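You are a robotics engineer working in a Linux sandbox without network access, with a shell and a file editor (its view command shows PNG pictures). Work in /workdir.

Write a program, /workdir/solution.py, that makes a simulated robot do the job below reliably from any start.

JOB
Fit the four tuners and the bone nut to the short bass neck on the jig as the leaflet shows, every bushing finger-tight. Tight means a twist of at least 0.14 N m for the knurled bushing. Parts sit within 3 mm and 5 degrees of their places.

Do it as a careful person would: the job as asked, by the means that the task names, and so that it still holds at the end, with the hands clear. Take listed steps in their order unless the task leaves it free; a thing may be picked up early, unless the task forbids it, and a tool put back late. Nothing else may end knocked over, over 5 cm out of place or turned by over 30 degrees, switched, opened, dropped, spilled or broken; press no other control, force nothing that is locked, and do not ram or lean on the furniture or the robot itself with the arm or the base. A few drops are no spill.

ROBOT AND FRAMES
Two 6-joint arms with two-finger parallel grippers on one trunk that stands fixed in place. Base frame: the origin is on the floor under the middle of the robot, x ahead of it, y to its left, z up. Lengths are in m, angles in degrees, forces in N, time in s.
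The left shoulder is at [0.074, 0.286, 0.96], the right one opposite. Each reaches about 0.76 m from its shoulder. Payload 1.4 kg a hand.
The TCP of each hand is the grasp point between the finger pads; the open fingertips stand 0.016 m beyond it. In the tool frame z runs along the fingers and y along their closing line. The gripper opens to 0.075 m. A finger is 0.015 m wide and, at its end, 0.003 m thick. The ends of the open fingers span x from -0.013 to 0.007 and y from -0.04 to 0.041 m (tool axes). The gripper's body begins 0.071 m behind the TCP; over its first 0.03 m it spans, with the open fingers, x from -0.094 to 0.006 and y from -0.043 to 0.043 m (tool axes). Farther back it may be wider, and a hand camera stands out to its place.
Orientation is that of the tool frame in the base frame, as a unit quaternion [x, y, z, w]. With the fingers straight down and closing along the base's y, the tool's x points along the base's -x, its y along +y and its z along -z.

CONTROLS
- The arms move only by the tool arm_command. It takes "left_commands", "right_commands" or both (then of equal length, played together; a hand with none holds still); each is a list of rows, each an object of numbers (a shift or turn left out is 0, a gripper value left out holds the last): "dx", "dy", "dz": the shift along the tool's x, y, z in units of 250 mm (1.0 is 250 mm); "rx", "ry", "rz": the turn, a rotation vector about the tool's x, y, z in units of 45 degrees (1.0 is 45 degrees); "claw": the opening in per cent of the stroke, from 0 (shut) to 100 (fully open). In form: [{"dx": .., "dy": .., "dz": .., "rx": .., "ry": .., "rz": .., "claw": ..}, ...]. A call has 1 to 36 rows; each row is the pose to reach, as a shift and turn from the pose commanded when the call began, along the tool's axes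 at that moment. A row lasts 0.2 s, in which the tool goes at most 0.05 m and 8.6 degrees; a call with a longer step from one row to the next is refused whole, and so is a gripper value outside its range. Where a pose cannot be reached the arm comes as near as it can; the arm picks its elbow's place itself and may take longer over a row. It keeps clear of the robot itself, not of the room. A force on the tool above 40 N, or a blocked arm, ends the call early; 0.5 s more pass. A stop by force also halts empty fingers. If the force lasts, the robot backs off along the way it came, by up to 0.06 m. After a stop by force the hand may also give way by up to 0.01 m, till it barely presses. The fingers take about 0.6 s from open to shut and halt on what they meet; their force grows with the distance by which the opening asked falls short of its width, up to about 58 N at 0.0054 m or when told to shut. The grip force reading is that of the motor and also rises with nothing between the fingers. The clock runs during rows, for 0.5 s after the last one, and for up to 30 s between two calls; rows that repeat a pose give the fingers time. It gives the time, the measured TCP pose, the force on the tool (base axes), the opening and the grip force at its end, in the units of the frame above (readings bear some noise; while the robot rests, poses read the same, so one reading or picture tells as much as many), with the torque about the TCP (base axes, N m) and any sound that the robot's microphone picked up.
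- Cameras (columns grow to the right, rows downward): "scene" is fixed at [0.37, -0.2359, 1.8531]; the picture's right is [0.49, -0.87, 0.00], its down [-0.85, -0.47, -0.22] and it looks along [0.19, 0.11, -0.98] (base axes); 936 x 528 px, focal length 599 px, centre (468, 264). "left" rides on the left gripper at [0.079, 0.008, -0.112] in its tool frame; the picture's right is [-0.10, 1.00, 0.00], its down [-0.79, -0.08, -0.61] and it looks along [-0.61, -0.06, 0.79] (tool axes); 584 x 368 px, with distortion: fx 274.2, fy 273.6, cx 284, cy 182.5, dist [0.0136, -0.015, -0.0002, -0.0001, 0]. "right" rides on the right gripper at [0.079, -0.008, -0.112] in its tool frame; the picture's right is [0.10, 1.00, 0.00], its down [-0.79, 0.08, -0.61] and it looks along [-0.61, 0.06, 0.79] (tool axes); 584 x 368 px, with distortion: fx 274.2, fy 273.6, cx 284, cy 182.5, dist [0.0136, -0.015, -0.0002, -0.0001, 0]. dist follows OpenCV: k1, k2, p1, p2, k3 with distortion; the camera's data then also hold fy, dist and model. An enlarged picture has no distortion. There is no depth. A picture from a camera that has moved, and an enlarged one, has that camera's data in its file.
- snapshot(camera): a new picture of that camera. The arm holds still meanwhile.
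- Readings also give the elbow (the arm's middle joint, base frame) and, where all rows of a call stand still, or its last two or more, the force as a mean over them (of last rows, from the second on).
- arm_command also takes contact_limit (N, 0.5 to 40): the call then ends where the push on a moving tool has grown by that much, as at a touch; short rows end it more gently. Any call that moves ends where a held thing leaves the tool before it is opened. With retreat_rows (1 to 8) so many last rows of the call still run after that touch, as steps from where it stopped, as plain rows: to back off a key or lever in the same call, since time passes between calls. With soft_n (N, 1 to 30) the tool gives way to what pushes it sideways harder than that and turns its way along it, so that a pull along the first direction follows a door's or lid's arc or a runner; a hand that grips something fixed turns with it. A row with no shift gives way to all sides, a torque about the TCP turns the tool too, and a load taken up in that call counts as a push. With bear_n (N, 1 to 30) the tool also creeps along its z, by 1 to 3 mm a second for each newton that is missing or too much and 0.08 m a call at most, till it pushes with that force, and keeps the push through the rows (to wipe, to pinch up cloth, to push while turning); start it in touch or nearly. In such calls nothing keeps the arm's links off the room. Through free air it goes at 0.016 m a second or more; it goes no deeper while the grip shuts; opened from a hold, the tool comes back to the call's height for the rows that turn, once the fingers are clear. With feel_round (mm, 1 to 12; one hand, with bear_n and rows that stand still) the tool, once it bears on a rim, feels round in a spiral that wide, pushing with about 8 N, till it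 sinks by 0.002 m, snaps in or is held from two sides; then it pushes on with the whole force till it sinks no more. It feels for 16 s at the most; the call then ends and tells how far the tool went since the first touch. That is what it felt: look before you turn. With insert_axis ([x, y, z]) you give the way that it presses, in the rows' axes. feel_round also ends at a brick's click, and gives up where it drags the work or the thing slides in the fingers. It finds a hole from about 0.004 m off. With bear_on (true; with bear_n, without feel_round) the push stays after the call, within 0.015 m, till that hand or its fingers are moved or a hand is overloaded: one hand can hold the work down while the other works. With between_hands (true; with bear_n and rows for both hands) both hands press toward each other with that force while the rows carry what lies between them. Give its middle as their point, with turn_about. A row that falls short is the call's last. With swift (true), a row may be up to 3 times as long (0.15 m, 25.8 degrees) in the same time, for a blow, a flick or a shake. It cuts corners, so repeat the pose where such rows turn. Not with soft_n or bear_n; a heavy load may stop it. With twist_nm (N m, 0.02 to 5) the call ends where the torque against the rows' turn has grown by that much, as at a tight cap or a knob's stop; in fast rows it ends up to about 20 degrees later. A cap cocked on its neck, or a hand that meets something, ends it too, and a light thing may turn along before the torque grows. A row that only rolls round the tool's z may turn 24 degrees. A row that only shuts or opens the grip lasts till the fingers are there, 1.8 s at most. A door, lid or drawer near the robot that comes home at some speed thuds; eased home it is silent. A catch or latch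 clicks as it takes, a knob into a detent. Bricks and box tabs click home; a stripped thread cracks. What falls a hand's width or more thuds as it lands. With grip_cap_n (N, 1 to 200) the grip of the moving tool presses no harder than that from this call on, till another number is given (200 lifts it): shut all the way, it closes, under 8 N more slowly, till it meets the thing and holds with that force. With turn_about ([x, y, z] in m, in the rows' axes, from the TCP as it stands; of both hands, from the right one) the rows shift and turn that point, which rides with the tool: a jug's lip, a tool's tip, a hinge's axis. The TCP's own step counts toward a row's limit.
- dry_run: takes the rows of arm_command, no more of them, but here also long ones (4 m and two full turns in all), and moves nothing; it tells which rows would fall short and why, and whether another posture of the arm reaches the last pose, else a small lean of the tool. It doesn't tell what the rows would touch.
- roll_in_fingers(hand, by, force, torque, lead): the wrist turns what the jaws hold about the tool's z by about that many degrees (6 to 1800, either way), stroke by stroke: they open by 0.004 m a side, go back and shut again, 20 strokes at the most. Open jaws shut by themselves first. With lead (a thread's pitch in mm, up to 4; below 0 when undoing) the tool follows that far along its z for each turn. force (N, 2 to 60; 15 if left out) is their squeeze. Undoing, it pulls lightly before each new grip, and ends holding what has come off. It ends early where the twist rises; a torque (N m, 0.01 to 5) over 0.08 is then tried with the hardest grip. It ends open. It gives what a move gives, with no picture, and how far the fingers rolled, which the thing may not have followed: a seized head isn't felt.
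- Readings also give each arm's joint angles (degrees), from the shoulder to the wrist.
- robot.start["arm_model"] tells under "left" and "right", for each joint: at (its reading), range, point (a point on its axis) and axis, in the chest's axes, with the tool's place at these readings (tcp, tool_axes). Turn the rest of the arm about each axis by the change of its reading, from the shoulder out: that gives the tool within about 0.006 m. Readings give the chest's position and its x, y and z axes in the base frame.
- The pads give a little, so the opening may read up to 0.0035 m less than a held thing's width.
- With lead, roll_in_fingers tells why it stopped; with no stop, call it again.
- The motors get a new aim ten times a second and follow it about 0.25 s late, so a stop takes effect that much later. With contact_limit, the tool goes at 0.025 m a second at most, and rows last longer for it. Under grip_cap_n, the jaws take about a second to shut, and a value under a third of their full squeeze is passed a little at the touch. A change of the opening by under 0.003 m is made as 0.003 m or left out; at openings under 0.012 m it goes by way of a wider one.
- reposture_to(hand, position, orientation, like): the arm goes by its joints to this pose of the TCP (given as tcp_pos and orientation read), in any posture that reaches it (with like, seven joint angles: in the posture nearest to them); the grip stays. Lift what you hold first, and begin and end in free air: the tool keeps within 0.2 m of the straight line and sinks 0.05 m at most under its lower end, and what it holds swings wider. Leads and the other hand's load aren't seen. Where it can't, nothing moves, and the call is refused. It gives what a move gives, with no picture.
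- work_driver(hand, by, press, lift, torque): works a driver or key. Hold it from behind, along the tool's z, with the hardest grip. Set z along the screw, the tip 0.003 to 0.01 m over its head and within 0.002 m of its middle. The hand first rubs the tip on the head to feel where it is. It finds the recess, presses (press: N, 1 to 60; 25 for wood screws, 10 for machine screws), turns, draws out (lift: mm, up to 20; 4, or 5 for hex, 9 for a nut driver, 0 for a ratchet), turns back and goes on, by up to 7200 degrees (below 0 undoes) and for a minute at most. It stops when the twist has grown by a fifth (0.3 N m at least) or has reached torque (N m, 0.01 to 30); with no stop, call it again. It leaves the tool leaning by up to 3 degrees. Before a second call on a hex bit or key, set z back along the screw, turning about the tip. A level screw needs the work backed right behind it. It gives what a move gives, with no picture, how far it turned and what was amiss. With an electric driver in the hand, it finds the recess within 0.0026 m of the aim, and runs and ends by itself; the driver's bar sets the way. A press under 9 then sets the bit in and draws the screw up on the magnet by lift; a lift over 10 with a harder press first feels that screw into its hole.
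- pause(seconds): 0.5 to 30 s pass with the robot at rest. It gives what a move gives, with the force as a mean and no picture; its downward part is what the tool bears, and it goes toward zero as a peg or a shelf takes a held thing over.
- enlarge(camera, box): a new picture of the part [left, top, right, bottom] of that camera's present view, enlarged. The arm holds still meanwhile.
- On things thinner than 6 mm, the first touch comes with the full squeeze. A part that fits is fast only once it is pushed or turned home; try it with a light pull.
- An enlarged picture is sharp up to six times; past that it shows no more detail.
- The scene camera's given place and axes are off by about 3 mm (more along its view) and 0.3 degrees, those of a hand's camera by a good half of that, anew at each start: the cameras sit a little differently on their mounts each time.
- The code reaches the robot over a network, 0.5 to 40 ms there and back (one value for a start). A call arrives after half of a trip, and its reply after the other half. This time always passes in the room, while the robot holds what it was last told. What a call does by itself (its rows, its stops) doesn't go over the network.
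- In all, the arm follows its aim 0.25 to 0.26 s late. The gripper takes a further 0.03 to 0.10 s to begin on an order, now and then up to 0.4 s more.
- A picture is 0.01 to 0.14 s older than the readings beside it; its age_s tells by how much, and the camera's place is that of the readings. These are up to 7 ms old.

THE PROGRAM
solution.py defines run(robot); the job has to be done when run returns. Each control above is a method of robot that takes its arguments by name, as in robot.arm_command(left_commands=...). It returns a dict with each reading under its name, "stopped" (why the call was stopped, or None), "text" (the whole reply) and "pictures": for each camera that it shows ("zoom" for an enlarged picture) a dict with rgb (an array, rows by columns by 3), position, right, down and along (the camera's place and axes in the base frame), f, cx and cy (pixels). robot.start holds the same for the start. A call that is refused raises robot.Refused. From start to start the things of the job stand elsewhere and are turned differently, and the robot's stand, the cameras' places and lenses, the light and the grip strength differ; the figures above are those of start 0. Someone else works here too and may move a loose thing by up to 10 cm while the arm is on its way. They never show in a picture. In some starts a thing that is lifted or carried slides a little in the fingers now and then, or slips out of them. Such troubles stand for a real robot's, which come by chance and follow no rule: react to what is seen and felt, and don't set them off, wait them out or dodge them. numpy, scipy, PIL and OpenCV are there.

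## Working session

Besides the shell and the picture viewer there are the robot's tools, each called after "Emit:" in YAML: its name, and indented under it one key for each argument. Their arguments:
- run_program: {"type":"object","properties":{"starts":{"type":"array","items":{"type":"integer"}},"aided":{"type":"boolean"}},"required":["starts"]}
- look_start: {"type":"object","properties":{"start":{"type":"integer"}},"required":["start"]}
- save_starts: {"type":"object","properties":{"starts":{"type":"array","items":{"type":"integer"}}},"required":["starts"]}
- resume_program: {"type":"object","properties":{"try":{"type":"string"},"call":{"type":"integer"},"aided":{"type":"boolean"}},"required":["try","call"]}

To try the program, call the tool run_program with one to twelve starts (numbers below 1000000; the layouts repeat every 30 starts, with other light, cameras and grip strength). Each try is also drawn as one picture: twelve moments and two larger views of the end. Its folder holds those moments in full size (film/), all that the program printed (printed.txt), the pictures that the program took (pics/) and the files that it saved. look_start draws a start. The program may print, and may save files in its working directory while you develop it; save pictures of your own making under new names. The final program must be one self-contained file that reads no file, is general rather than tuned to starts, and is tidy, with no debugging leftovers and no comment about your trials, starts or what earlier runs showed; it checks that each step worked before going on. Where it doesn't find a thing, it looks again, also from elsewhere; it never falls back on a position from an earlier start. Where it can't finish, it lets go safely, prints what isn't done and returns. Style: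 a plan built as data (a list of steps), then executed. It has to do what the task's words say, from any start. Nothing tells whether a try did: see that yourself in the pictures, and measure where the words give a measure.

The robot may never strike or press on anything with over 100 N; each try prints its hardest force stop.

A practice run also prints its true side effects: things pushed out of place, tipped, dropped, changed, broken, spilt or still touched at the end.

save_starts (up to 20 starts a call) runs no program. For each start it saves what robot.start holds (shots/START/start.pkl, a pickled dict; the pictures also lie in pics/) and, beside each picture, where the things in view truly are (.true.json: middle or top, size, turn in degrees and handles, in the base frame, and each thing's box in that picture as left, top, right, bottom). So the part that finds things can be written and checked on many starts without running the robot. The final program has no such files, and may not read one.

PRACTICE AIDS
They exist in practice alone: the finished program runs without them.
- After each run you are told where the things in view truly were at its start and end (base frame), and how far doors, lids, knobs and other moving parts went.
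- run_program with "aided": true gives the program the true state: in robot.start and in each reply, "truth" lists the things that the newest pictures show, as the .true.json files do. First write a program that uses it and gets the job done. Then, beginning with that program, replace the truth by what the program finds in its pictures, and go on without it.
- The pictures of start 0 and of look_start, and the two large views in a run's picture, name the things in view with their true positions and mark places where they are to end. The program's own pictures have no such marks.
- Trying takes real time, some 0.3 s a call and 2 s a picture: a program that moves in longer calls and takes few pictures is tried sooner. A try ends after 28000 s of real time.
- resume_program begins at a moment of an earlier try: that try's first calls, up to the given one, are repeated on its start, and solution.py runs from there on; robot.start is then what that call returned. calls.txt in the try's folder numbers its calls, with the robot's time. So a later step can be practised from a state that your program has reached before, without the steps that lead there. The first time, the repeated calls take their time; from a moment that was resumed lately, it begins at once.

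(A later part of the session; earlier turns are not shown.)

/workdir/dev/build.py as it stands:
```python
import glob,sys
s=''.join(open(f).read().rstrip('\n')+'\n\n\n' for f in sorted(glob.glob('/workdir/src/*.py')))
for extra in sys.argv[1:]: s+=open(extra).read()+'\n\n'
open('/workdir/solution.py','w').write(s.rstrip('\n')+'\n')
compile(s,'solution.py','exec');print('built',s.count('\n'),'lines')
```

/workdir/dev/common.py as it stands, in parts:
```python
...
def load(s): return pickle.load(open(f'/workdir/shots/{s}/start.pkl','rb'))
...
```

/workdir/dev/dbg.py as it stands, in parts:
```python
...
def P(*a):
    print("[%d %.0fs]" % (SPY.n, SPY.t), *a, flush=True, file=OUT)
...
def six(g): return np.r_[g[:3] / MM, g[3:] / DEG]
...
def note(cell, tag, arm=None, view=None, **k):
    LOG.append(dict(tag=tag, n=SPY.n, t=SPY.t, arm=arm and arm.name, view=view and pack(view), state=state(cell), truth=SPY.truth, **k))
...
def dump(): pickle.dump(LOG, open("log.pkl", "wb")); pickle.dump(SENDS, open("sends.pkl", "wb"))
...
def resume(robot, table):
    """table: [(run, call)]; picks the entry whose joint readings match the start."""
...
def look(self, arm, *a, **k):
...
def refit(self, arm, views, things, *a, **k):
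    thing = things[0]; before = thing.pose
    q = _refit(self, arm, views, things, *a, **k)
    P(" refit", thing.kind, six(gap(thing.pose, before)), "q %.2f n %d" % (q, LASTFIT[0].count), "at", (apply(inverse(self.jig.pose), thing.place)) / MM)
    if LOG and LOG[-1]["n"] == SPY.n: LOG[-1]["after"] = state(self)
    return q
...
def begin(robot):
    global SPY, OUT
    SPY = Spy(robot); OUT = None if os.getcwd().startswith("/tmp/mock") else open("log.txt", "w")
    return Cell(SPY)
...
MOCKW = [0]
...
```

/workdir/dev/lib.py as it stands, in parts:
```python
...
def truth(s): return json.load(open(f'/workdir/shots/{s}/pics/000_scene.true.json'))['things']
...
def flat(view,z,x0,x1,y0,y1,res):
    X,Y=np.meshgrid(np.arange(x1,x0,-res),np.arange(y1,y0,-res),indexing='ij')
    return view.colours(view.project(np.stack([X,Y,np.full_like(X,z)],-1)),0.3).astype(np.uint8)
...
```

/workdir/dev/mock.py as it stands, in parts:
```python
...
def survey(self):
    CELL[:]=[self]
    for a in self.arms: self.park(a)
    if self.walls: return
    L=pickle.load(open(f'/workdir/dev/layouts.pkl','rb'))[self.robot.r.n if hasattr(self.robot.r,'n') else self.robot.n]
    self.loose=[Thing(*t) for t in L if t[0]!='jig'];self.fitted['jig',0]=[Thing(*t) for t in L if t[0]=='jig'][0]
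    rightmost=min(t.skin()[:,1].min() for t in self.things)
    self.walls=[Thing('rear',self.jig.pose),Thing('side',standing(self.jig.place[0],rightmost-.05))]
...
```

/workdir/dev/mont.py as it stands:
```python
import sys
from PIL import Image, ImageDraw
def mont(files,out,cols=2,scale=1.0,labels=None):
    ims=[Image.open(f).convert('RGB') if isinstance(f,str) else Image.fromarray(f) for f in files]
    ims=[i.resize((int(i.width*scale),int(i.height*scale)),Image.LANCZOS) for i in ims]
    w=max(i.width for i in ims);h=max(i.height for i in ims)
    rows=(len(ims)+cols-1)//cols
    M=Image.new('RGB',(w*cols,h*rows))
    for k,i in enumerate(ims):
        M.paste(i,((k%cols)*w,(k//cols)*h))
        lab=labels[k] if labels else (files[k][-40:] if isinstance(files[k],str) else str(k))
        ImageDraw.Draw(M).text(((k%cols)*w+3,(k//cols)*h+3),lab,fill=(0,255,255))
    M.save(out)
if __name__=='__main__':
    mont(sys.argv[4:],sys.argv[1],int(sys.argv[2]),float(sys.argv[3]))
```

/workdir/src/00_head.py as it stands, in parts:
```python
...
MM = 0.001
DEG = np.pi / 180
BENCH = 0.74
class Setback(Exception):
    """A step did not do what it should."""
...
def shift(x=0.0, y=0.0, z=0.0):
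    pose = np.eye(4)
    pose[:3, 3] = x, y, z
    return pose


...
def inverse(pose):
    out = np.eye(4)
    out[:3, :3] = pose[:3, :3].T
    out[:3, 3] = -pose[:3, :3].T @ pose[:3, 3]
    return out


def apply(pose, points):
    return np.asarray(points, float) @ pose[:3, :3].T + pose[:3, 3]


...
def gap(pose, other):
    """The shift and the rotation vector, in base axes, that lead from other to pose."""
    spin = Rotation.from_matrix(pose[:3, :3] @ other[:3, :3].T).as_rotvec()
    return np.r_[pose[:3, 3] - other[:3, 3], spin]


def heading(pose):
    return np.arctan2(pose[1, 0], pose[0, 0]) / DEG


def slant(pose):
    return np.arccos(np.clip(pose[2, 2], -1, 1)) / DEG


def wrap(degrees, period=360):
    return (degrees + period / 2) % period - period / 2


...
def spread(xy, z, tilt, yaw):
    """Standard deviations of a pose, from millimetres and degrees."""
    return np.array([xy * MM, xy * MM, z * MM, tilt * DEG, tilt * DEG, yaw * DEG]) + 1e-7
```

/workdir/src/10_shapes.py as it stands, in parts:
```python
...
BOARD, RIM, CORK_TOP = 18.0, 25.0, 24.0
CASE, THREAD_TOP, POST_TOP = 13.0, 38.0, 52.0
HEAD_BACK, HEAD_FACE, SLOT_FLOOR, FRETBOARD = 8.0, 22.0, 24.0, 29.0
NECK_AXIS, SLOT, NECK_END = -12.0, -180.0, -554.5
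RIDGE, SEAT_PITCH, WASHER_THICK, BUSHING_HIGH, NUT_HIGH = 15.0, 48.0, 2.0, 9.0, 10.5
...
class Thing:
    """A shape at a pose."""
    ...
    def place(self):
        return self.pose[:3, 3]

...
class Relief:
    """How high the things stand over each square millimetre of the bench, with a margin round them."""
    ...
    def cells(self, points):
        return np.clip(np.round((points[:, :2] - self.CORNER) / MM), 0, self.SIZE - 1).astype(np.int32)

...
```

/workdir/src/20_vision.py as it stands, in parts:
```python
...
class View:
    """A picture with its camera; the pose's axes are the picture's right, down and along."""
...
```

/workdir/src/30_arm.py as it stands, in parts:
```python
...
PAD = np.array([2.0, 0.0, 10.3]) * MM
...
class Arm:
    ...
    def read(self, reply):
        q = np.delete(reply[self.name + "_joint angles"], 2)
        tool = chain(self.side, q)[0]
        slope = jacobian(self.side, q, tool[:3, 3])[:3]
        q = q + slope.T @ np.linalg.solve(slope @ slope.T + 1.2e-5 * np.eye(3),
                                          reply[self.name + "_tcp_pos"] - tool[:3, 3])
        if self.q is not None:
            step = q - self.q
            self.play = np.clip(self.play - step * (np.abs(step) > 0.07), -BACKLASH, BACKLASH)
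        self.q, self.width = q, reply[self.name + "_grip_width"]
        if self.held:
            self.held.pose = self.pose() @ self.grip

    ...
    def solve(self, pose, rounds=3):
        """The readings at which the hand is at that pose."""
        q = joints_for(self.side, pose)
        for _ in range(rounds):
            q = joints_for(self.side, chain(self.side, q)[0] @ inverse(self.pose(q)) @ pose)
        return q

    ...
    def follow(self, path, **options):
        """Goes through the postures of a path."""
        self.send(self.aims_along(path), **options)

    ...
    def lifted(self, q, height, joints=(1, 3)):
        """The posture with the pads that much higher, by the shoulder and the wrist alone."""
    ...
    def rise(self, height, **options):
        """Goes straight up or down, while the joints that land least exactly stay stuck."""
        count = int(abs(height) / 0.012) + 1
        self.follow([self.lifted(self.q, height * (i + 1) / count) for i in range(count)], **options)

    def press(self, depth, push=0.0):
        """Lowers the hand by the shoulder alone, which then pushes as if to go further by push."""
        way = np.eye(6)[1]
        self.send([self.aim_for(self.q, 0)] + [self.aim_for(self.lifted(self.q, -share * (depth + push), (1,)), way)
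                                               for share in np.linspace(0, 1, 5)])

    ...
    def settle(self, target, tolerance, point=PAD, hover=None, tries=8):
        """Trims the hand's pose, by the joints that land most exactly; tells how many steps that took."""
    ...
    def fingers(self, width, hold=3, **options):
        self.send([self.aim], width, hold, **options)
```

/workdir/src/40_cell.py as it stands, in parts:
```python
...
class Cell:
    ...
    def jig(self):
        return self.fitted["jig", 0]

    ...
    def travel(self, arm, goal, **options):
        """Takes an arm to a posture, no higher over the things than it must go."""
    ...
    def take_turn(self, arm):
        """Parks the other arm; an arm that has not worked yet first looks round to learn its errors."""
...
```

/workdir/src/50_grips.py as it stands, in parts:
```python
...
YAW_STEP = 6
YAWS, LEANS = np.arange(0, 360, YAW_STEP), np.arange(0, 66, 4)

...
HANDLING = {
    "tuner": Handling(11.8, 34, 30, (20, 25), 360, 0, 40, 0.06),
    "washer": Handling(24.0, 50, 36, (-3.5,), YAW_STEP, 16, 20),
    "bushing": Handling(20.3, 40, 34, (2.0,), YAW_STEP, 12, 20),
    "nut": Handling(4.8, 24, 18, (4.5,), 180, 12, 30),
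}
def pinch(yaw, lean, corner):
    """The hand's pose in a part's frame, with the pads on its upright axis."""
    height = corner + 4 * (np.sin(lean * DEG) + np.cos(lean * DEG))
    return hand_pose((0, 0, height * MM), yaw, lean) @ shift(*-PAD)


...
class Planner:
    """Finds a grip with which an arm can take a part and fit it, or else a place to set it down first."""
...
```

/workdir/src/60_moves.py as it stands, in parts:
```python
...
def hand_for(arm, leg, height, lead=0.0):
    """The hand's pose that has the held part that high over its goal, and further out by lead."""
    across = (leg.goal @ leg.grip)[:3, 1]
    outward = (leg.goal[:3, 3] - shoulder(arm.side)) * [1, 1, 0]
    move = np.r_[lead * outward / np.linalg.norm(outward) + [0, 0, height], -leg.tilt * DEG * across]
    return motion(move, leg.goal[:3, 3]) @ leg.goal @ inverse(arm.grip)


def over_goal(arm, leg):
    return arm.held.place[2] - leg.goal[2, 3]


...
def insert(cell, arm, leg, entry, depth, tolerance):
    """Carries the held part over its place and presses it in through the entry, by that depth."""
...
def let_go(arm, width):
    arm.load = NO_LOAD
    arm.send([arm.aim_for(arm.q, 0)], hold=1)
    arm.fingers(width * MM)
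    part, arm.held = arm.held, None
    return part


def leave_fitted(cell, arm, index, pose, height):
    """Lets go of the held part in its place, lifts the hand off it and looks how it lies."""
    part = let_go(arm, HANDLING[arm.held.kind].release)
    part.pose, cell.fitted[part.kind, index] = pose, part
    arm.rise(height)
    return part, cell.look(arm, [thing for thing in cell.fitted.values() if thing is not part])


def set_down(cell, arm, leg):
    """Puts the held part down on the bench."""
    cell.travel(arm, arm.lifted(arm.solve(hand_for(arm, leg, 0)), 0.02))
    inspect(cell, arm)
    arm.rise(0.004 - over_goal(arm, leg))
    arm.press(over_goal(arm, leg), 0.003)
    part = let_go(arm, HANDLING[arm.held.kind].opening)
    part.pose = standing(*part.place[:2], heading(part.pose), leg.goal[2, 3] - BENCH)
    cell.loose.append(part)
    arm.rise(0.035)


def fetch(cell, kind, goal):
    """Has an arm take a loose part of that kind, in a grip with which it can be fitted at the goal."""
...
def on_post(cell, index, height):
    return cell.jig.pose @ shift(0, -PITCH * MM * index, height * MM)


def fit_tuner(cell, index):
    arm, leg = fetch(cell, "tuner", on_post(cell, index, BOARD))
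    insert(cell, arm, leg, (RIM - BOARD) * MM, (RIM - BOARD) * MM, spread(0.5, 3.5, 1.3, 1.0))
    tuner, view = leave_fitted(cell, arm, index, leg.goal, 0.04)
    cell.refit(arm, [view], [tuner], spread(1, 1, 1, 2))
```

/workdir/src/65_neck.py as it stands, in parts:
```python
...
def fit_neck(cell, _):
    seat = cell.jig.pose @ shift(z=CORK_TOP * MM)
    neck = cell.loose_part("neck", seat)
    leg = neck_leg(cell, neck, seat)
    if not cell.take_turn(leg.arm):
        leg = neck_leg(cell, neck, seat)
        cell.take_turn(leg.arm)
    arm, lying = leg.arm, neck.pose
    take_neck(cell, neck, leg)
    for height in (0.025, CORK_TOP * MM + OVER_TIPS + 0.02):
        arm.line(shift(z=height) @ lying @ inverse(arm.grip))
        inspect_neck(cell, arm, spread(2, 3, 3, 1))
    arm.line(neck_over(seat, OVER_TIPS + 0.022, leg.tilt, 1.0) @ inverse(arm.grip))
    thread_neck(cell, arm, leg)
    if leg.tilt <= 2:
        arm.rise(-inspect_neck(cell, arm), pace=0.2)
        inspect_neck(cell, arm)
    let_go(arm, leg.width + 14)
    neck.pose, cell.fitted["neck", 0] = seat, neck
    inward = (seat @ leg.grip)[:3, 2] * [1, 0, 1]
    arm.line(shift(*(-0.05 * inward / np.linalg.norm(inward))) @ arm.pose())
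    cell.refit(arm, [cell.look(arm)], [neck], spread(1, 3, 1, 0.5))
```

```bash
cd /workdir; python - <<'E'
import re
p='src/30_arm.py';s=open(p).read()
s=s.replace("""        self.q, self.width = q, reply[self.name + "_grip_width"]
""","""        self.q, self.width = q, reply[self.name + "_grip_width"]
        self.force, self.moment = (np.array(reply[self.name + key]) for key in ("_ft_force", "_moment"))
""")
open(p,'w').write(s)

p='src/50_grips.py';s=open(p).read()
s=s.replace("np.arange(0, 66, 4)","np.arange(0, 70, 4)")
open(p,'w').write(s)

p='src/60_moves.py';s=open(p).read()
a=s.index("def leave_fitted");b=s.index("def set_down")
s=s[:a]+'''def leave_fitted(cell, arm, index, pose, height):
    """Lets go of the held part in its place and lifts the hand off it."""
    part = let_go(arm, HANDLING[arm.held.kind].release)
    part.pose, cell.fitted[part.kind, index] = pose, part
    arm.rise(height)
    return part


def measure(cell, arm, part, sigma):
    """How far a fitted part is seen from where it should be; None if it is not seen."""
    view = cell.look(arm, [thing for thing in cell.fitted.values() if thing is not part])
    pose = part.pose
    quality = cell.refit(arm, [view], [part], sigma)
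    off, part.pose = gap(part.pose, pose), pose
    return off if quality > 0.3 else None


'''+s[b:]
s=s.replace("""    tuner, view = leave_fitted(cell, arm, index, leg.goal, 0.04)
    cell.refit(arm, [view], [tuner], spread(1, 1, 1, 2))
""","""    measure(cell, arm, leave_fitted(cell, arm, index, leg.goal, 0.04), spread(1, 1, 1, 2))
""")
open(p,'w').write(s)

p='src/65_neck.py';s=open(p).read()
s=s.replace("""    cell.refit(arm, [cell.look(arm)], [neck], spread(1, 3, 1, 0.5))
""","""    measure(cell, arm, neck, spread(1, 3, 1, 0.5))
""")
open(p,'w').write(s)
E
cat > src/70_rings.py <<'E'
# ---------------------------------------------------------------- washers, bushings and the nut

FACE, TIPS, THREADS = CORK_TOP + HEAD_FACE, BOARD + POST_TOP, BOARD + THREAD_TOP
BUSHING_START, BUSHING_HOME = THREADS - 2.5, FACE + WASHER_THICK
TIGHT = 0.14


def thread_on(cell, kind, index, height):
    """Takes a ring and lowers it over a post, down to that height."""
    arm, leg = fetch(cell, kind, on_post(cell, index, height))
    insert(cell, arm, leg, (TIPS - height) * MM, 0.006, spread(0.9, 3.5, 2.5, 4))
    arm.settle(hand_for(arm, leg, (THREADS - height) * MM), spread(0.7, 4, 3, 5), arm.grip[:3, 3], 0.004, 3)
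    arm.press(over_goal(arm, leg), 0.002)
    return arm


def fit_washer(cell, index):
    arm = thread_on(cell, "washer", index, FACE + 5)
    measure(cell, arm, leave_fitted(cell, arm, index, on_post(cell, index, FACE), 0.03), spread(0.3, 4, 1, 0))


def fit_bushing(cell, index):
    arm = thread_on(cell, "bushing", index, BUSHING_START)
    measure(cell, arm, leave_fitted(cell, arm, index, on_post(cell, index, BUSHING_START), 0.025), spread(0.3, 4, 1, 0))


def sweep(cell, arm, bushing):
    """The grips along the widest clockwise swing round a bushing; the first has to be an easy one."""
    planner = Planner(cell, bushing)
    costs = np.roll(planner.costs(arm, bushing.pose, planner.handling.release), len(YAWS) // 2, 0)
    swings = [(0, [])]
    for (lean, corner), column in zip(planner.grips, costs.T):
        for free, run in itertools.groupby(zip(YAWS[::-1] - 180, column[::-1]), lambda entry: entry[1] < 3.5):
            run = list(itertools.dropwhile(lambda entry: entry[1] > 2.7, run))
            if free and run:
                swings.append((len(run) - np.mean([cost for _, cost in run]), [pinch(yaw, lean, corner) for yaw, _ in run]))
    return max(swings, key=lambda swing: swing[0])[1]


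class Spanner:
    """Turns a bushing stroke by stroke, with the leaning hand swinging round the post."""

    def __init__(self, cell, bushing):
        self.cell, self.bushing, self.trim = cell, bushing, np.zeros(3)
        self.arm, self.grips = max(((arm, sweep(cell, arm, bushing)) for arm in cell.arms), key=lambda way: len(way[1]))
        if len(self.grips) < 4:
            raise Setback("no arm has room to turn the bushing")
        self.open = HANDLING["bushing"].release * MM

    def path(self, grips, trim=(0, 0, 0)):
        return [self.arm.solve(shift(*trim) @ self.bushing.pose @ grip) for grip in grips]

    def straddle(self):
        """Lowers the open fingers round the bushing, in the middle of the swing, and goes on to its end."""
        arm, middle = self.arm, len(self.grips) // 2
        self.cell.take_turn(arm)
        above = arm.lifted(self.path(self.grips[middle:middle + 1])[0], 0.028)
        self.cell.travel(arm, above, width=self.open)
        self.height()
        arm.settle(shift(z=0.028) @ self.bushing.pose @ self.grips[middle], spread(2.5, 10, 2, 3))
        arm.rise(apply(self.bushing.pose @ self.grips[middle], PAD)[2] + 0.002 - apply(arm.pose(), PAD)[2])
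        arm.follow(self.path(self.grips[middle:]), pace=0.8)

    def height(self):
        """Looks how high the bushing stands over the washer."""
        off = measure(self.cell, self.arm, self.bushing, spread(0.2, 1, 0.3, 0))
        if off is not None:
            self.bushing.pose = shift(z=off[2]) @ self.bushing.pose
        return self.bushing.place[2] - BENCH - BUSHING_HOME * MM

    def twist(self):
        """The torque about the post, as the motors feel it."""
        lever = self.arm.pose()[:3, 3] - self.bushing.place
        return self.arm.moment[2] + np.cross(lever, self.arm.force)[2]

    def swing_back(self, look):
        """Opens and goes back to the first grip; each miss there trims the swings that follow."""
        grips = self.grips[-2::-1]
        for _ in range(4):
            self.arm.follow(self.path(grips, self.trim), width=self.open, wait=2)
            if look:
                self.height()
            miss = self.arm.miss(self.bushing.pose @ self.grips[0], PAD)[0][:3]
            self.trim = np.clip(self.trim + 0.7 * miss, -0.008, 0.008)
            if np.abs(miss).max() < 0.003:
                return
            grips = self.grips[1:3] + self.grips[3::-1]
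        raise Setback("the fingers do not get round the bushing")

    def stroke(self, force):
        """Grips and swings clockwise; tells whether the fingers had the bushing."""
        width = HANDLING["bushing"].width
        self.arm.follow(self.path(self.grips[1:]), width=(width - 7) * MM, wait=2, pace=0.8, grip_cap_n=force)
        return self.arm.width > (width - 3.5) * MM


def tighten(cell, index):
    """Screws a bushing down till it has twice borne more than the twist that is asked."""
    spanner = Spanner(cell, cell.fitted["bushing", index])
    spanner.straddle()
    idle, firm = spanner.twist(), 0
    for stroke in range(10 + 3000 // (YAW_STEP * (len(spanner.grips) - 1))):
        spanner.swing_back(stroke % 3 == 0)
        gripped = spanner.stroke(20 if stroke < 3 else 200)
        firm += gripped and spanner.twist() - idle > 1.2 * TIGHT
        if firm == 2:
            break
    spanner.arm.fingers(spanner.open)
    spanner.arm.rise(0.025)
    if firm < 2 or spanner.height() > MM:
        raise Setback("the bushing is not tight on its washer")


def fit_nut(cell, _):
    slot = cell.fitted["neck", 0].pose @ shift(NECK_AXIS * MM, SLOT * MM, SLOT_FLOOR * MM)
    arm, leg = fetch(cell, "nut", slot)
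    depth = (FRETBOARD - SLOT_FLOOR) * MM
    insert(cell, arm, leg, depth, depth, np.array([1.2 * MM, 0.4 * MM, 3.5 * MM, 2 * DEG, 2 * DEG, 1 * DEG]))
    measure(cell, arm, leave_fitted(cell, arm, 0, leg.goal, 0.02), spread(1, 2, 2, 1))
E
cat >> dev/dbg.py <<'E'

_stroke, _straddle = Spanner.stroke, Spanner.straddle
def straddle(self):
    MOCKW[0] = self.arm.mock_width = 0.02
    g = self.grips
    P("SWEEP", self.arm.name, "lean %.0f yaw %.0f..%.0f" % (180 - slant(g[0]), *[np.arctan2(-T[0, 1], T[1, 1]) / DEG for T in (g[0], g[-1])]))
    _straddle(self); P(" idle twist %.2f" % self.twist(), "Mz", self.arm.moment[2], "F", self.arm.force)
def stroke(self, force):
    arm = self.arm; m0 = six(arm.miss(self.bushing.pose @ self.grips[0], PAD)[0])[:3]
    r = _stroke(self, force)
    P("STROKE f%d" % force, "w %.1f" % (arm.width / MM), "start", m0, "trim", self.trim / MM, "end", six(arm.miss(self.bushing.pose @ self.grips[-1], PAD)[0])[:3], "z %.1f" % (self.bushing.place[2] / MM - 740), "lag0 %.1f" % (arm.aim - arm.q)[0], "F", arm.force, "Mz %.2f twist %.2f" % (arm.moment[2], self.twist()))
    note(self.cell, "stroke")
    return r
Spanner.stroke, Spanner.straddle = stroke, straddle
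E
cat > dev/e8.py <<'E'
def run(robot):
    cell = resume(robot, [("020_start1", 511)])
    try:
        arm, b = cell.arms[0], cell.fitted["bushing", 0]
        b.pose = on_post(cell, 0, 47.8)
        arm.fingers(0.034); arm.rise(0.025)
        sp = Spanner(cell, b); sp.straddle()
        for f in (20, 20, 30, 30, 40, 40, 200, 200, 200):
            sp.swing_back(True); sp.stroke(f)
        arm.fingers(0.034); arm.rise(0.025); sp.height()
        P("STEP bushing 1"); note(cell, "step"); fit_bushing(cell, 1)
        P("STEP tighten 1"); note(cell, "step"); tighten(cell, 1)
        P("STEP nut"); note(cell, "step"); fit_nut(cell, 0)
        note(cell, "step"); P("END")
    except Exception:
        traceback.print_exc()
    dump()
E
python - <<'E'
import pickle
L=pickle.load(open('/workdir/runs/020_start1/log.pkl','rb'));print([(e['n'],e['tag']) for e in L[-8:]])
E
tail -8 runs/020_start1/log.txt | cut -c1-200
```

```text
[(498, 'step'), (499, 'look'), (502, 'step'), (503, 'look'), (508, 'step'), (509, 'look'), (512, 'step'), (513, 'look')]
[509 885s] look l [-0.  -0.1 -0.1  0.   0.  -0. ] q 0.66 n 356 cpu 0.3
[509 885s]  refit bushing [-0.  0.  0. -0. -0.  0.] q 0.75 n 37 at [-0.2  0.1 47.8]
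[510 886s]  settle [-3.7 -2.3 -4.7  0.4  0.6  0. ] -> [-1.3 -0.3 -0.6  0.2  0.  -0.2] 1 steps 
[511 892s] STROKE 26 w 19.8 miss [-5.4  2.5 -0.9 -1.   0.7 -0.1] lag [-0.6  1.2 -1.   1.6 -1.3 -0.9] F [-3.2, -3.4, -0.5] M [0.06, 0.02, 0.13]
[513 898s] look l [-0.1  0.   0.   0.   0.  -0. ] q 0.65 n 355 cpu 0.3
[513 898s]  refit bushing [-0.   0.  -0.1 -0.  -0.  -0. ] q 0.71 n 38 at [-0.2  0.1 47.7]
[521 908s]  settle [-3.2 -2.  -4.8  0.4  0.6  0.2] -> [-1.1  0.6 -3.3  0.9  0.1 -0.2] 8 steps FAILED
[522 912s]   ! stopped in row 12 (left hand): the held thing left the tool; the commanded pose is now the measured one []
```

```bash
cd /workdir; sed -i 's/"020_start1", 511/"020_start1", 513/' dev/e8.py; cat > dev/e9.py <<'E'
def run(robot):
    cell = begin(robot); cell.survey(); cell.take_turn(cell.arms[0])
    cell.loose = [t for t in cell.loose if t.kind not in ("tuner", "neck", "washer")]
    cell.fitted["neck", 0] = Thing("neck", cell.jig.pose @ shift(z=.024))
    for i in range(4):
        cell.fitted["tuner", i] = Thing("tuner", on_post(cell, i, BOARD)); cell.fitted["washer", i] = Thing("washer", on_post(cell, i, FACE))
    for f, i in ((fit_bushing, 3), (tighten, 3), (fit_nut, 0)):
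        try: f(cell, i)
        except Setback as e: P("SETBACK", e)
E
python dev/build.py dev/dbg.py dev/e9.py; python dev/mock.py 0 1 2>&1 | cut -c1-190 | awk '!/STROKE/ || ++n%12==1' | head -90
```

```text
built 1724 lines
[5 14s] LEG bushing right 509,-407 y30 l52 -> 702,28 y30 l52 tilt 12.0 last cost 3.2 cpu 1.0
[9 29s] LEG bushing right 509,-407 y30 l52 -> 702,28 y30 l52 tilt 12.0 last cost 3.2 cpu 1.1
[10 32s]  settle [-0.3 -1.4  0.2  0.  -0.1 -0.1]
[12 34s]  settle [-0.3 -1.3 -3.8  0.  -0.1 -0.1] -> [-0.  -0.1  0.   0.4 -0.3  0.2] 1 steps 
[13 36s]  fingers 13.3 -> 20.3  0 N
[16 43s]  settle [  2.    4.2 -19.1   0.7  -1.2   0.2] -> [ 0.7  0.4  0.1 -0.2 -0.3 -0.6] 1 steps 
[16 43s]  settle [ 0.7  0.4  0.1 -0.2 -0.3 -0.6]
[17 45s]  press [ -2.8  -1.4 -15.7  -0.6   1.2  -0. ] of 11.9 F [-0.2, -0.4, -0.2] part [705.6  30.   60. ]
[18 46s]  settle [ 3.3  1.6 -0.   0.3 -1.3 -0.6] -> [ 0.   0.   0.  -0.3 -0.2 -0.6] 1 steps 
[19 48s]  press [-1.6 -0.8 -8.3 -0.3  0.6 -0. ] of 6.5 F [-0.2, -0.4, -0.2] part [707.1  30.7  51.5]
[21 50s]  fingers 34.0 -> 34.0  0 N
[22 52s] SWEEP left lean 64 yaw 12..-54
[25 65s]  settle [-1.7 -2.7 -0.9  0.1  0.3 -0.4] -> [ 0.  -0.2 -0.1  0.3  0.   0.6] 1 steps 
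[27 69s]  idle twist 0.00 Mz 0.0 F [-0.2  0.1  0.1]
[29 76s] STROKE f20 w 20.0 start [-0.9 -2.1  0.3] trim [-0.7 -1.5  0.2] end [1.2 2.  1.7] z 53.5 lag0 -0.2 F [-0.2  0.1  0.1] Mz 0.00 twist 0.00
[53 163s] STROKE f200 w 20.0 start [-0. -0. -0.] trim [-1.3 -1.9 -1. ] end [1.2 2.  1.7] z 53.5 lag0 -0.2 F [-0.2  0.1  0.1] Mz 0.00 twist 0.00
[77 249s] STROKE f200 w 20.0 start [-0. -0. -0.] trim [-1.3 -1.9 -1. ] end [1.2 2.  1.7] z 53.5 lag0 -0.2 F [-0.2  0.1  0.1] Mz 0.00 twist 0.00
[101 336s] STROKE f200 w 20.0 start [-0.  0.  0.] trim [-1.3 -1.9 -1. ] end [1.2 2.  1.7] z 53.5 lag0 -0.2 F [-0.2  0.1  0.1] Mz 0.00 twist 0.00
[125 422s] STROKE f200 w 20.0 start [0. 0. 0.] trim [-1.3 -1.9 -1. ] end [1.2 2.  1.7] z 53.5 lag0 -0.2 F [-0.2  0.1  0.1] Mz 0.00 twist 0.00
[138 467s]  fingers 34.0 -> 34.0  0 N
[139 468s] SETBACK the bushing is not tight on its washer
[139 468s] SETBACK no arm can take the nut where it has to go
mock 0 sim 469 s, cpu 14 s
[5 13s] LEG bushing left 500,-97 y-18 l32 -> 658,281 y-18 l32 tilt 0.0 last cost 1.0 cpu 1.2
[6 16s]  settle [-1.2 -1.4  0.3  0.1 -0.1 -0. ]
[8 19s]  settle [-1.1 -1.5 -3.8  0.1 -0.1 -0.1] -> [ 0.  -0.2  0.4  0.4 -0.5  0.2] 1 steps 
[9 21s]  fingers 13.3 -> 20.3  0 N
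[12 27s]  settle [  4.6   2.4 -18.1   0.1  -1.1   0.1] -> [ 0.8  0.   0.1 -0.6 -0.1 -0.2] 1 steps 
[12 27s]  settle [ 0.8  0.   0.1 -0.6 -0.1 -0.2]
[13 29s]  press [ -3.7   0.  -15.7   0.    1.6  -0. ] of 11.9 F [-0.2, -0.1, -0.5] part [658.3 280.1  60. ]
[14 30s]  settle [ 4.3  0.  -0.  -0.6 -1.5 -0.2] -> [-0.1  0.  -1.7 -0.6 -0.6 -0.2] 1 steps 
[15 32s]  press [ -2.5   0.  -10.1   0.    1.    0. ] of 8.2 F [-0.2, -0.1, -0.5] part [660.2 280.1  51.5]
[17 34s]  fingers 34.0 -> 34.0  0 N
[18 36s] SWEEP left lean 56 yaw 60..-60
[19 38s]  settle [-0.5 -2.4 -0.  -0.1  0.8 -0.2]
[21 43s]  idle twist -0.01 Mz -0.01 F [-0.2 -0.1 -0.5]
[33 112s] STROKE f200 w 20.0 start [-0. -0. -0.] trim [-0.4 -1.8 -0.6] end [0.5 2.  1.6] z 53.5 lag0 -0.2 F [-0.2 -0.1 -0.5] Mz -0.01 twist -0.01
[57 251s] STROKE f200 w 20.0 start [-0. -0. -0.] trim [-0.4 -1.8 -0.6] end [0.5 2.  1.6] z 53.5 lag0 -0.2 F [-0.2 -0.1 -0.5] Mz -0.01 twist -0.01
[81 391s] STROKE f200 w 20.0 start [ 0. -0.  0.] trim [-0.4 -1.8 -0.6] end [0.5 2.  1.6] z 53.5 lag0 -0.2 F [-0.2 -0.1 -0.5] Mz -0.01 twist -0.01
[92 450s]  fingers 34.0 -> 34.0  0 N
[93 451s] SETBACK the bushing is not tight on its washer
[93 451s] SETBACK no arm can take the nut where it has to go
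mock 1 sim 452 s, cpu 12 s
```

```bash
cd /workdir; sed -i 's/"nut": Handling(4.8, 24, 18, (4.5,)/"nut": Handling(4.8, 24, 18, (5.7,)/' src/50_grips.py; sed -i 's/for f, i in ((fit_bushing, 3), (tighten, 3), (fit_nut, 0)):/for f, i in ((fit_nut, 0),):/' dev/e9.py
python dev/build.py dev/dbg.py dev/e9.py; python dev/mock.py $(seq 0 19) 2>&1 | grep -E "LEG|SETB|mock|Error" | cut -c1-190
```

```text
built 1724 lines
[5 14s] LEG nut right 519,-571 y-12 l52 -> 689,-14 y-0 l52 tilt 8.0 last cost 2.1 cpu 0.8
[9 29s] LEG nut right 519,-571 y-12 l52 -> 689,-14 y-0 l52 tilt 8.0 last cost 2.1 cpu 0.8
mock 0 sim 49 s, cpu 3 s
[5 13s] LEG nut left 482,-161 y-2 l48 -> 643,235 y0 l48 tilt 0.0 last cost 1.0 cpu 1.1
mock 1 sim 33 s, cpu 1 s
[5 14s] SETBACK no arm can take the nut where it has to go
mock 2 sim 14 s, cpu 5 s
[5 13s] LEG nut right 536,-234 y-25 l0 -> 347,-80 y-0 l0 tilt 0 stage cost 3.4 cpu 2.1
[9 29s] LEG nut right 536,-234 y-25 l0 -> 347,-80 y-0 l0 tilt 0 stage cost 3.4 cpu 2.0
[20 47s] LEG nut left 341,-84 y-0 l20 -> 597,237 y0 l20 tilt 0.0 last cost 0.4 cpu 1.3
mock 3 sim 75 s, cpu 6 s
[5 13s] LEG nut left 491,218 y19 l28 -> 645,238 y-0 l28 tilt 0.0 last cost 0.6 cpu 1.0
mock 4 sim 31 s, cpu 1 s
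[5 13s] LEG nut right 425,-296 y58 l12 -> 396,-130 y12 l12 tilt 0 stage cost 3.9 cpu 1.9
[9 29s] LEG nut right 425,-296 y58 l12 -> 396,-130 y12 l12 tilt 0 stage cost 3.9 cpu 2.0
[20 47s] LEG nut left 390,-134 y12 l32 -> 645,235 y-0 l32 tilt 0.0 last cost 0.6 cpu 1.3
mock 5 sim 75 s, cpu 6 s
[5 14s] LEG nut left 450,-188 y-40 l44 -> 691,186 y-0 l44 tilt 0.0 last cost 0.9 cpu 1.2
mock 6 sim 33 s, cpu 2 s
[5 14s] SETBACK no arm can take the nut where it has to go
mock 7 sim 14 s, cpu 6 s
[5 14s] LEG nut right 562,-253 y21 l8 -> 446,-10 y-0 l8 tilt 0 stage cost 4.0 cpu 2.0
[9 29s] LEG nut right 562,-253 y21 l8 -> 446,-10 y-0 l8 tilt 0 stage cost 4.0 cpu 2.2
[20 47s] LEG nut left 438,-13 y-0 l44 -> 693,186 y0 l44 tilt 0.0 last cost 0.9 cpu 1.3
mock 8 sim 74 s, cpu 7 s
[5 14s] LEG nut right 524,-105 y77 l4 -> 449,49 y-60 l4 tilt 0 stage cost 6.1 cpu 2.3
[9 29s] LEG nut right 524,-105 y77 l4 -> 449,49 y-60 l4 tilt 0 stage cost 6.1 cpu 2.2
[20 51s] LEG nut left 442,54 y-60 l52 -> 695,78 y0 l52 tilt 0.0 last cost 1.0 cpu 1.5
mock 9 sim 79 s, cpu 7 s
[5 13s] LEG nut left 394,-127 y14 l32 -> 645,234 y0 l32 tilt 0.0 last cost 0.6 cpu 1.2
mock 10 sim 33 s, cpu 2 s
[5 14s] LEG nut left 424,42 y53 l44 -> 691,137 y0 l44 tilt 0.0 last cost 1.0 cpu 1.3
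mock 11 sim 35 s, cpu 2 s
[5 13s] LEG nut right 512,-292 y-33 l24 -> 447,-110 y-0 l24 tilt 0 stage cost 4.4 cpu 1.8
[9 29s] LEG nut right 512,-292 y-33 l24 -> 447,-110 y-0 l24 tilt 0 stage cost 4.4 cpu 1.9
[20 46s] LEG nut left 441,-114 y-0 l44 -> 696,237 y-0 l44 tilt 0.0 last cost 0.9 cpu 1.1
mock 12 sim 74 s, cpu 6 s
[5 14s] LEG nut left 410,-164 y-104 l36 -> 590,179 y0 l36 tilt 0.0 last cost 0.7 cpu 1.4
mock 13 sim 34 s, cpu 2 s
[5 14s] LEG nut left 368,-76 y28 l32 -> 643,187 y0 l32 tilt 0.0 last cost 0.6 cpu 1.3
mock 14 sim 33 s, cpu 2 s
[5 14s] LEG nut right 560,-113 y67 l16 -> 440,21 y-60 l16 tilt 0 stage cost 4.1 cpu 1.9
[9 29s] LEG nut right 560,-113 y67 l16 -> 440,21 y-60 l16 tilt 0 stage cost 4.1 cpu 1.9
[20 50s] LEG nut left 437,21 y-60 l40 -> 689,231 y0 l40 tilt 0.0 last cost 0.8 cpu 1.3
mock 15 sim 78 s, cpu 6 s
[5 13s] LEG nut left 388,-137 y7 l24 -> 592,288 y-0 l24 tilt 0.0 last cost 0.5 cpu 1.3
mock 16 sim 33 s, cpu 2 s
[5 14s] LEG nut right 522,-86 y45 l28 -> 445,148 y42 l28 tilt 0 stage cost 4.4 cpu 1.9
[9 29s] LEG nut right 522,-86 y45 l28 -> 445,148 y42 l28 tilt 0 stage cost 4.4 cpu 2.0
[20 47s] LEG nut left 443,143 y42 l44 -> 695,191 y0 l44 tilt 0.0 last cost 0.9 cpu 1.1
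mock 17 sim 75 s, cpu 6 s
[5 14s] LEG nut right 679,-328 y39 l44 -> 442,34 y-42 l44 tilt 0 stage cost 5.2 cpu 1.5
[9 29s] LEG nut right 679,-328 y39 l44 -> 442,34 y-42 l44 tilt 0 stage cost 5.2 cpu 1.5
[20 50s] LEG nut left 440,31 y-42 l48 -> 692,129 y-0 l48 tilt 0.0 last cost 1.0 cpu 1.2
mock 18 sim 78 s, cpu 5 s
[5 14s] LEG nut right 506,-284 y61 l8 -> 459,30 y144 l8 tilt 0 stage cost 3.8 cpu 1.9
[9 29s] LEG nut right 506,-284 y61 l8 -> 459,30 y144 l8 tilt 0 stage cost 3.8 cpu 1.9
[20 49s] LEG nut left 456,28 y-36 l32 -> 650,188 y0 l32 tilt 0.0 last cost 0.6 cpu 1.2
mock 19 sim 77 s, cpu 6 s
```

```bash
cd /workdir/dev; python - <<'E'
from lib import *
LAY=pickle.load(open('layouts.pkl','rb'))
for n in sorted(LAY):
    L=LAY[n];j=[t for t in L if t[0]=='jig'][0][1];u=[t for t in L if t[0]=='nut'][0][1]
    print(n,'jig',j[:2,3].round(3).tolist(),'nut',u[:2,3].round(3).tolist(),'%.0f'%wrap(heading(u),180),'in jig',(apply(inverse(j),u[:3,3])/MM).round().tolist(), 'bush',[(apply(inverse(j),t[1][:3,3])/MM)[:2].round().astype(int).tolist() for t in L if t[0]=='bushing'])
E
```

```text
0 jig [0.709, 0.166] nut [0.526, -0.572] -12 in jig [-179.0, -739.0, 0.0] bush [[-96, -727], [-280, -605], [-191, -571], [-121, -658]]
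1 jig [0.661, 0.415] nut [0.488, -0.161] -2 in jig [-174.0, -576.0, -0.0] bush [[-255, -669], [-158, -513], [-287, -506], [-20, -659]]
2 jig [0.66, 0.365] nut [0.6, -0.05] -90 in jig [-58.0, -416.0, 0.0] bush [[-81, -681], [-161, -698], [-98, -625], [-244, -549]]
3 jig [0.61, 0.417] nut [0.534, -0.233] -25 in jig [-78.0, -649.0, 0.0] bush [[-285, -457], [-258, -590], [-196, -611], [-71, -713]]
4 jig [0.66, 0.418] nut [0.494, 0.219] 19 in jig [-166.0, -199.0, 0.0] bush [[-124, -642], [-75, -600], [-146, -773], [-212, -563]]
5 jig [0.661, 0.415] nut [0.425, -0.296] 58 in jig [-236.0, -711.0, -0.0] bush [[-269, -593], [-237, -525], [-113, -696], [-1, -660]]
6 jig [0.709, 0.366] nut [0.454, -0.192] -40 in jig [-252.0, -560.0, 0.0] bush [[-63, -635], [-204, -572], [-196, -637], [-154, -601]]
7 jig [0.609, 0.367] nut [0.42, 0.057] 69 in jig [-187.0, -311.0, 0.0] bush [[-276, -381], [-131, -645], [-88, -589], [-204, -559]]
8 jig [0.71, 0.366] nut [0.561, -0.253] 21 in jig [-150.0, -618.0, -0.0] bush [[-206, -529], [-286, -331], [-171, -721], [-281, -542]]
9 jig [0.713, 0.258] nut [0.524, -0.106] 77 in jig [-190.0, -364.0, -0.0] bush [[-176, -732], [-150, -591], [-285, -492], [-197, -591]]
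10 jig [0.66, 0.414] nut [0.398, -0.126] 14 in jig [-265.0, -539.0, -0.0] bush [[-231, -712], [-250, -340], [-216, -593], [-24, -730]]
11 jig [0.709, 0.317] nut [0.427, 0.047] 53 in jig [-282.0, -270.0, 0.0] bush [[-168, -598], [-131, -718], [-219, -602], [-273, -591]]
12 jig [0.714, 0.417] nut [0.514, -0.293] -33 in jig [-198.0, -711.0, -0.0] bush [[-166, -634], [-237, -596], [-218, -536], [-21, -611]]
13 jig [0.606, 0.359] nut [0.409, -0.168] 76 in jig [-198.0, -527.0, -0.0] bush [[-250, -484], [-213, -686], [-238, -585], [-49, -693]]
14 jig [0.658, 0.367] nut [0.371, -0.074] 28 in jig [-290.0, -439.0, 0.0] bush [[-139, -681], [-282, -686], [-238, -593], [-180, -529]]
15 jig [0.706, 0.411] nut [0.56, -0.112] 67 in jig [-147.0, -522.0, -0.0] bush [[-240, -583], [-172, -674], [-253, -643], [-158, -574]]
16 jig [0.607, 0.468] nut [0.39, -0.137] 7 in jig [-215.0, -606.0, 0.0] bush [[-229, -696], [-206, -546], [-77, -659], [-112, -608]]
17 jig [0.712, 0.371] nut [0.524, -0.084] 45 in jig [-189.0, -455.0, -0.0] bush [[-251, -600], [-276, -648], [-116, -669], [-296, -458]]
18 jig [0.711, 0.309] nut [0.683, -0.324] 39 in jig [-27.0, -633.0, 0.0] bush [[-292, -483], [-193, -709], [-263, -605], [-163, -628]]
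19 jig [0.665, 0.368] nut [0.506, -0.284] 61 in jig [-161.0, -651.0, -0.0] bush [[-120, -686], [-207, -551], [-254, -587], [-222, -682]]
```

```bash
cd /workdir/dev; python - <<'E'
from lib import *
LAY=pickle.load(open('layouts.pkl','rb'))
ims=[]
for n in (2,7):
    T=[Thing(*t) for t in LAY[n]];u=[t for t in T if t.kind=='nut'][0]
    r=Relief(T,0.0);c=r.cells(u.place[None])[0]
    h=r.heights[c[0]-90:c[0]+90,c[1]-90:c[1]+90][::-1,::-1]
    ims.append(cv2.resize(cv2.applyColorMap(np.uint8(h/0.055*255),cv2.COLORMAP_JET)[...,::-1],None,fx=2,fy=2,interpolation=0))
    v=View(pickle.load(open(f'/workdir/shots/{n}/start.pkl','rb'))['pictures']['scene'])
    ims.append(flat(v,.745,u.place[0]-.09,u.place[0]+.09,u.place[1]-.09,u.place[1]+.09,.0005))
    print([ (t['name'],t['centre'],t['size'],t['yaw']) for t in truth(n) if t['name'] in('bone nut',)], u.place)
mont(ims,'/tmp/a.png',4)
E
```

```text
[('bone nut', [0.6, -0.05, 0.745], [0.005, 0.038, 0.011], -180.0)] [ 0.6  -0.05  0.74]
[('bone nut', [0.42, 0.057, 0.745], [0.005, 0.038, 0.011], 159.0)] [0.42 0.06 0.74]
```

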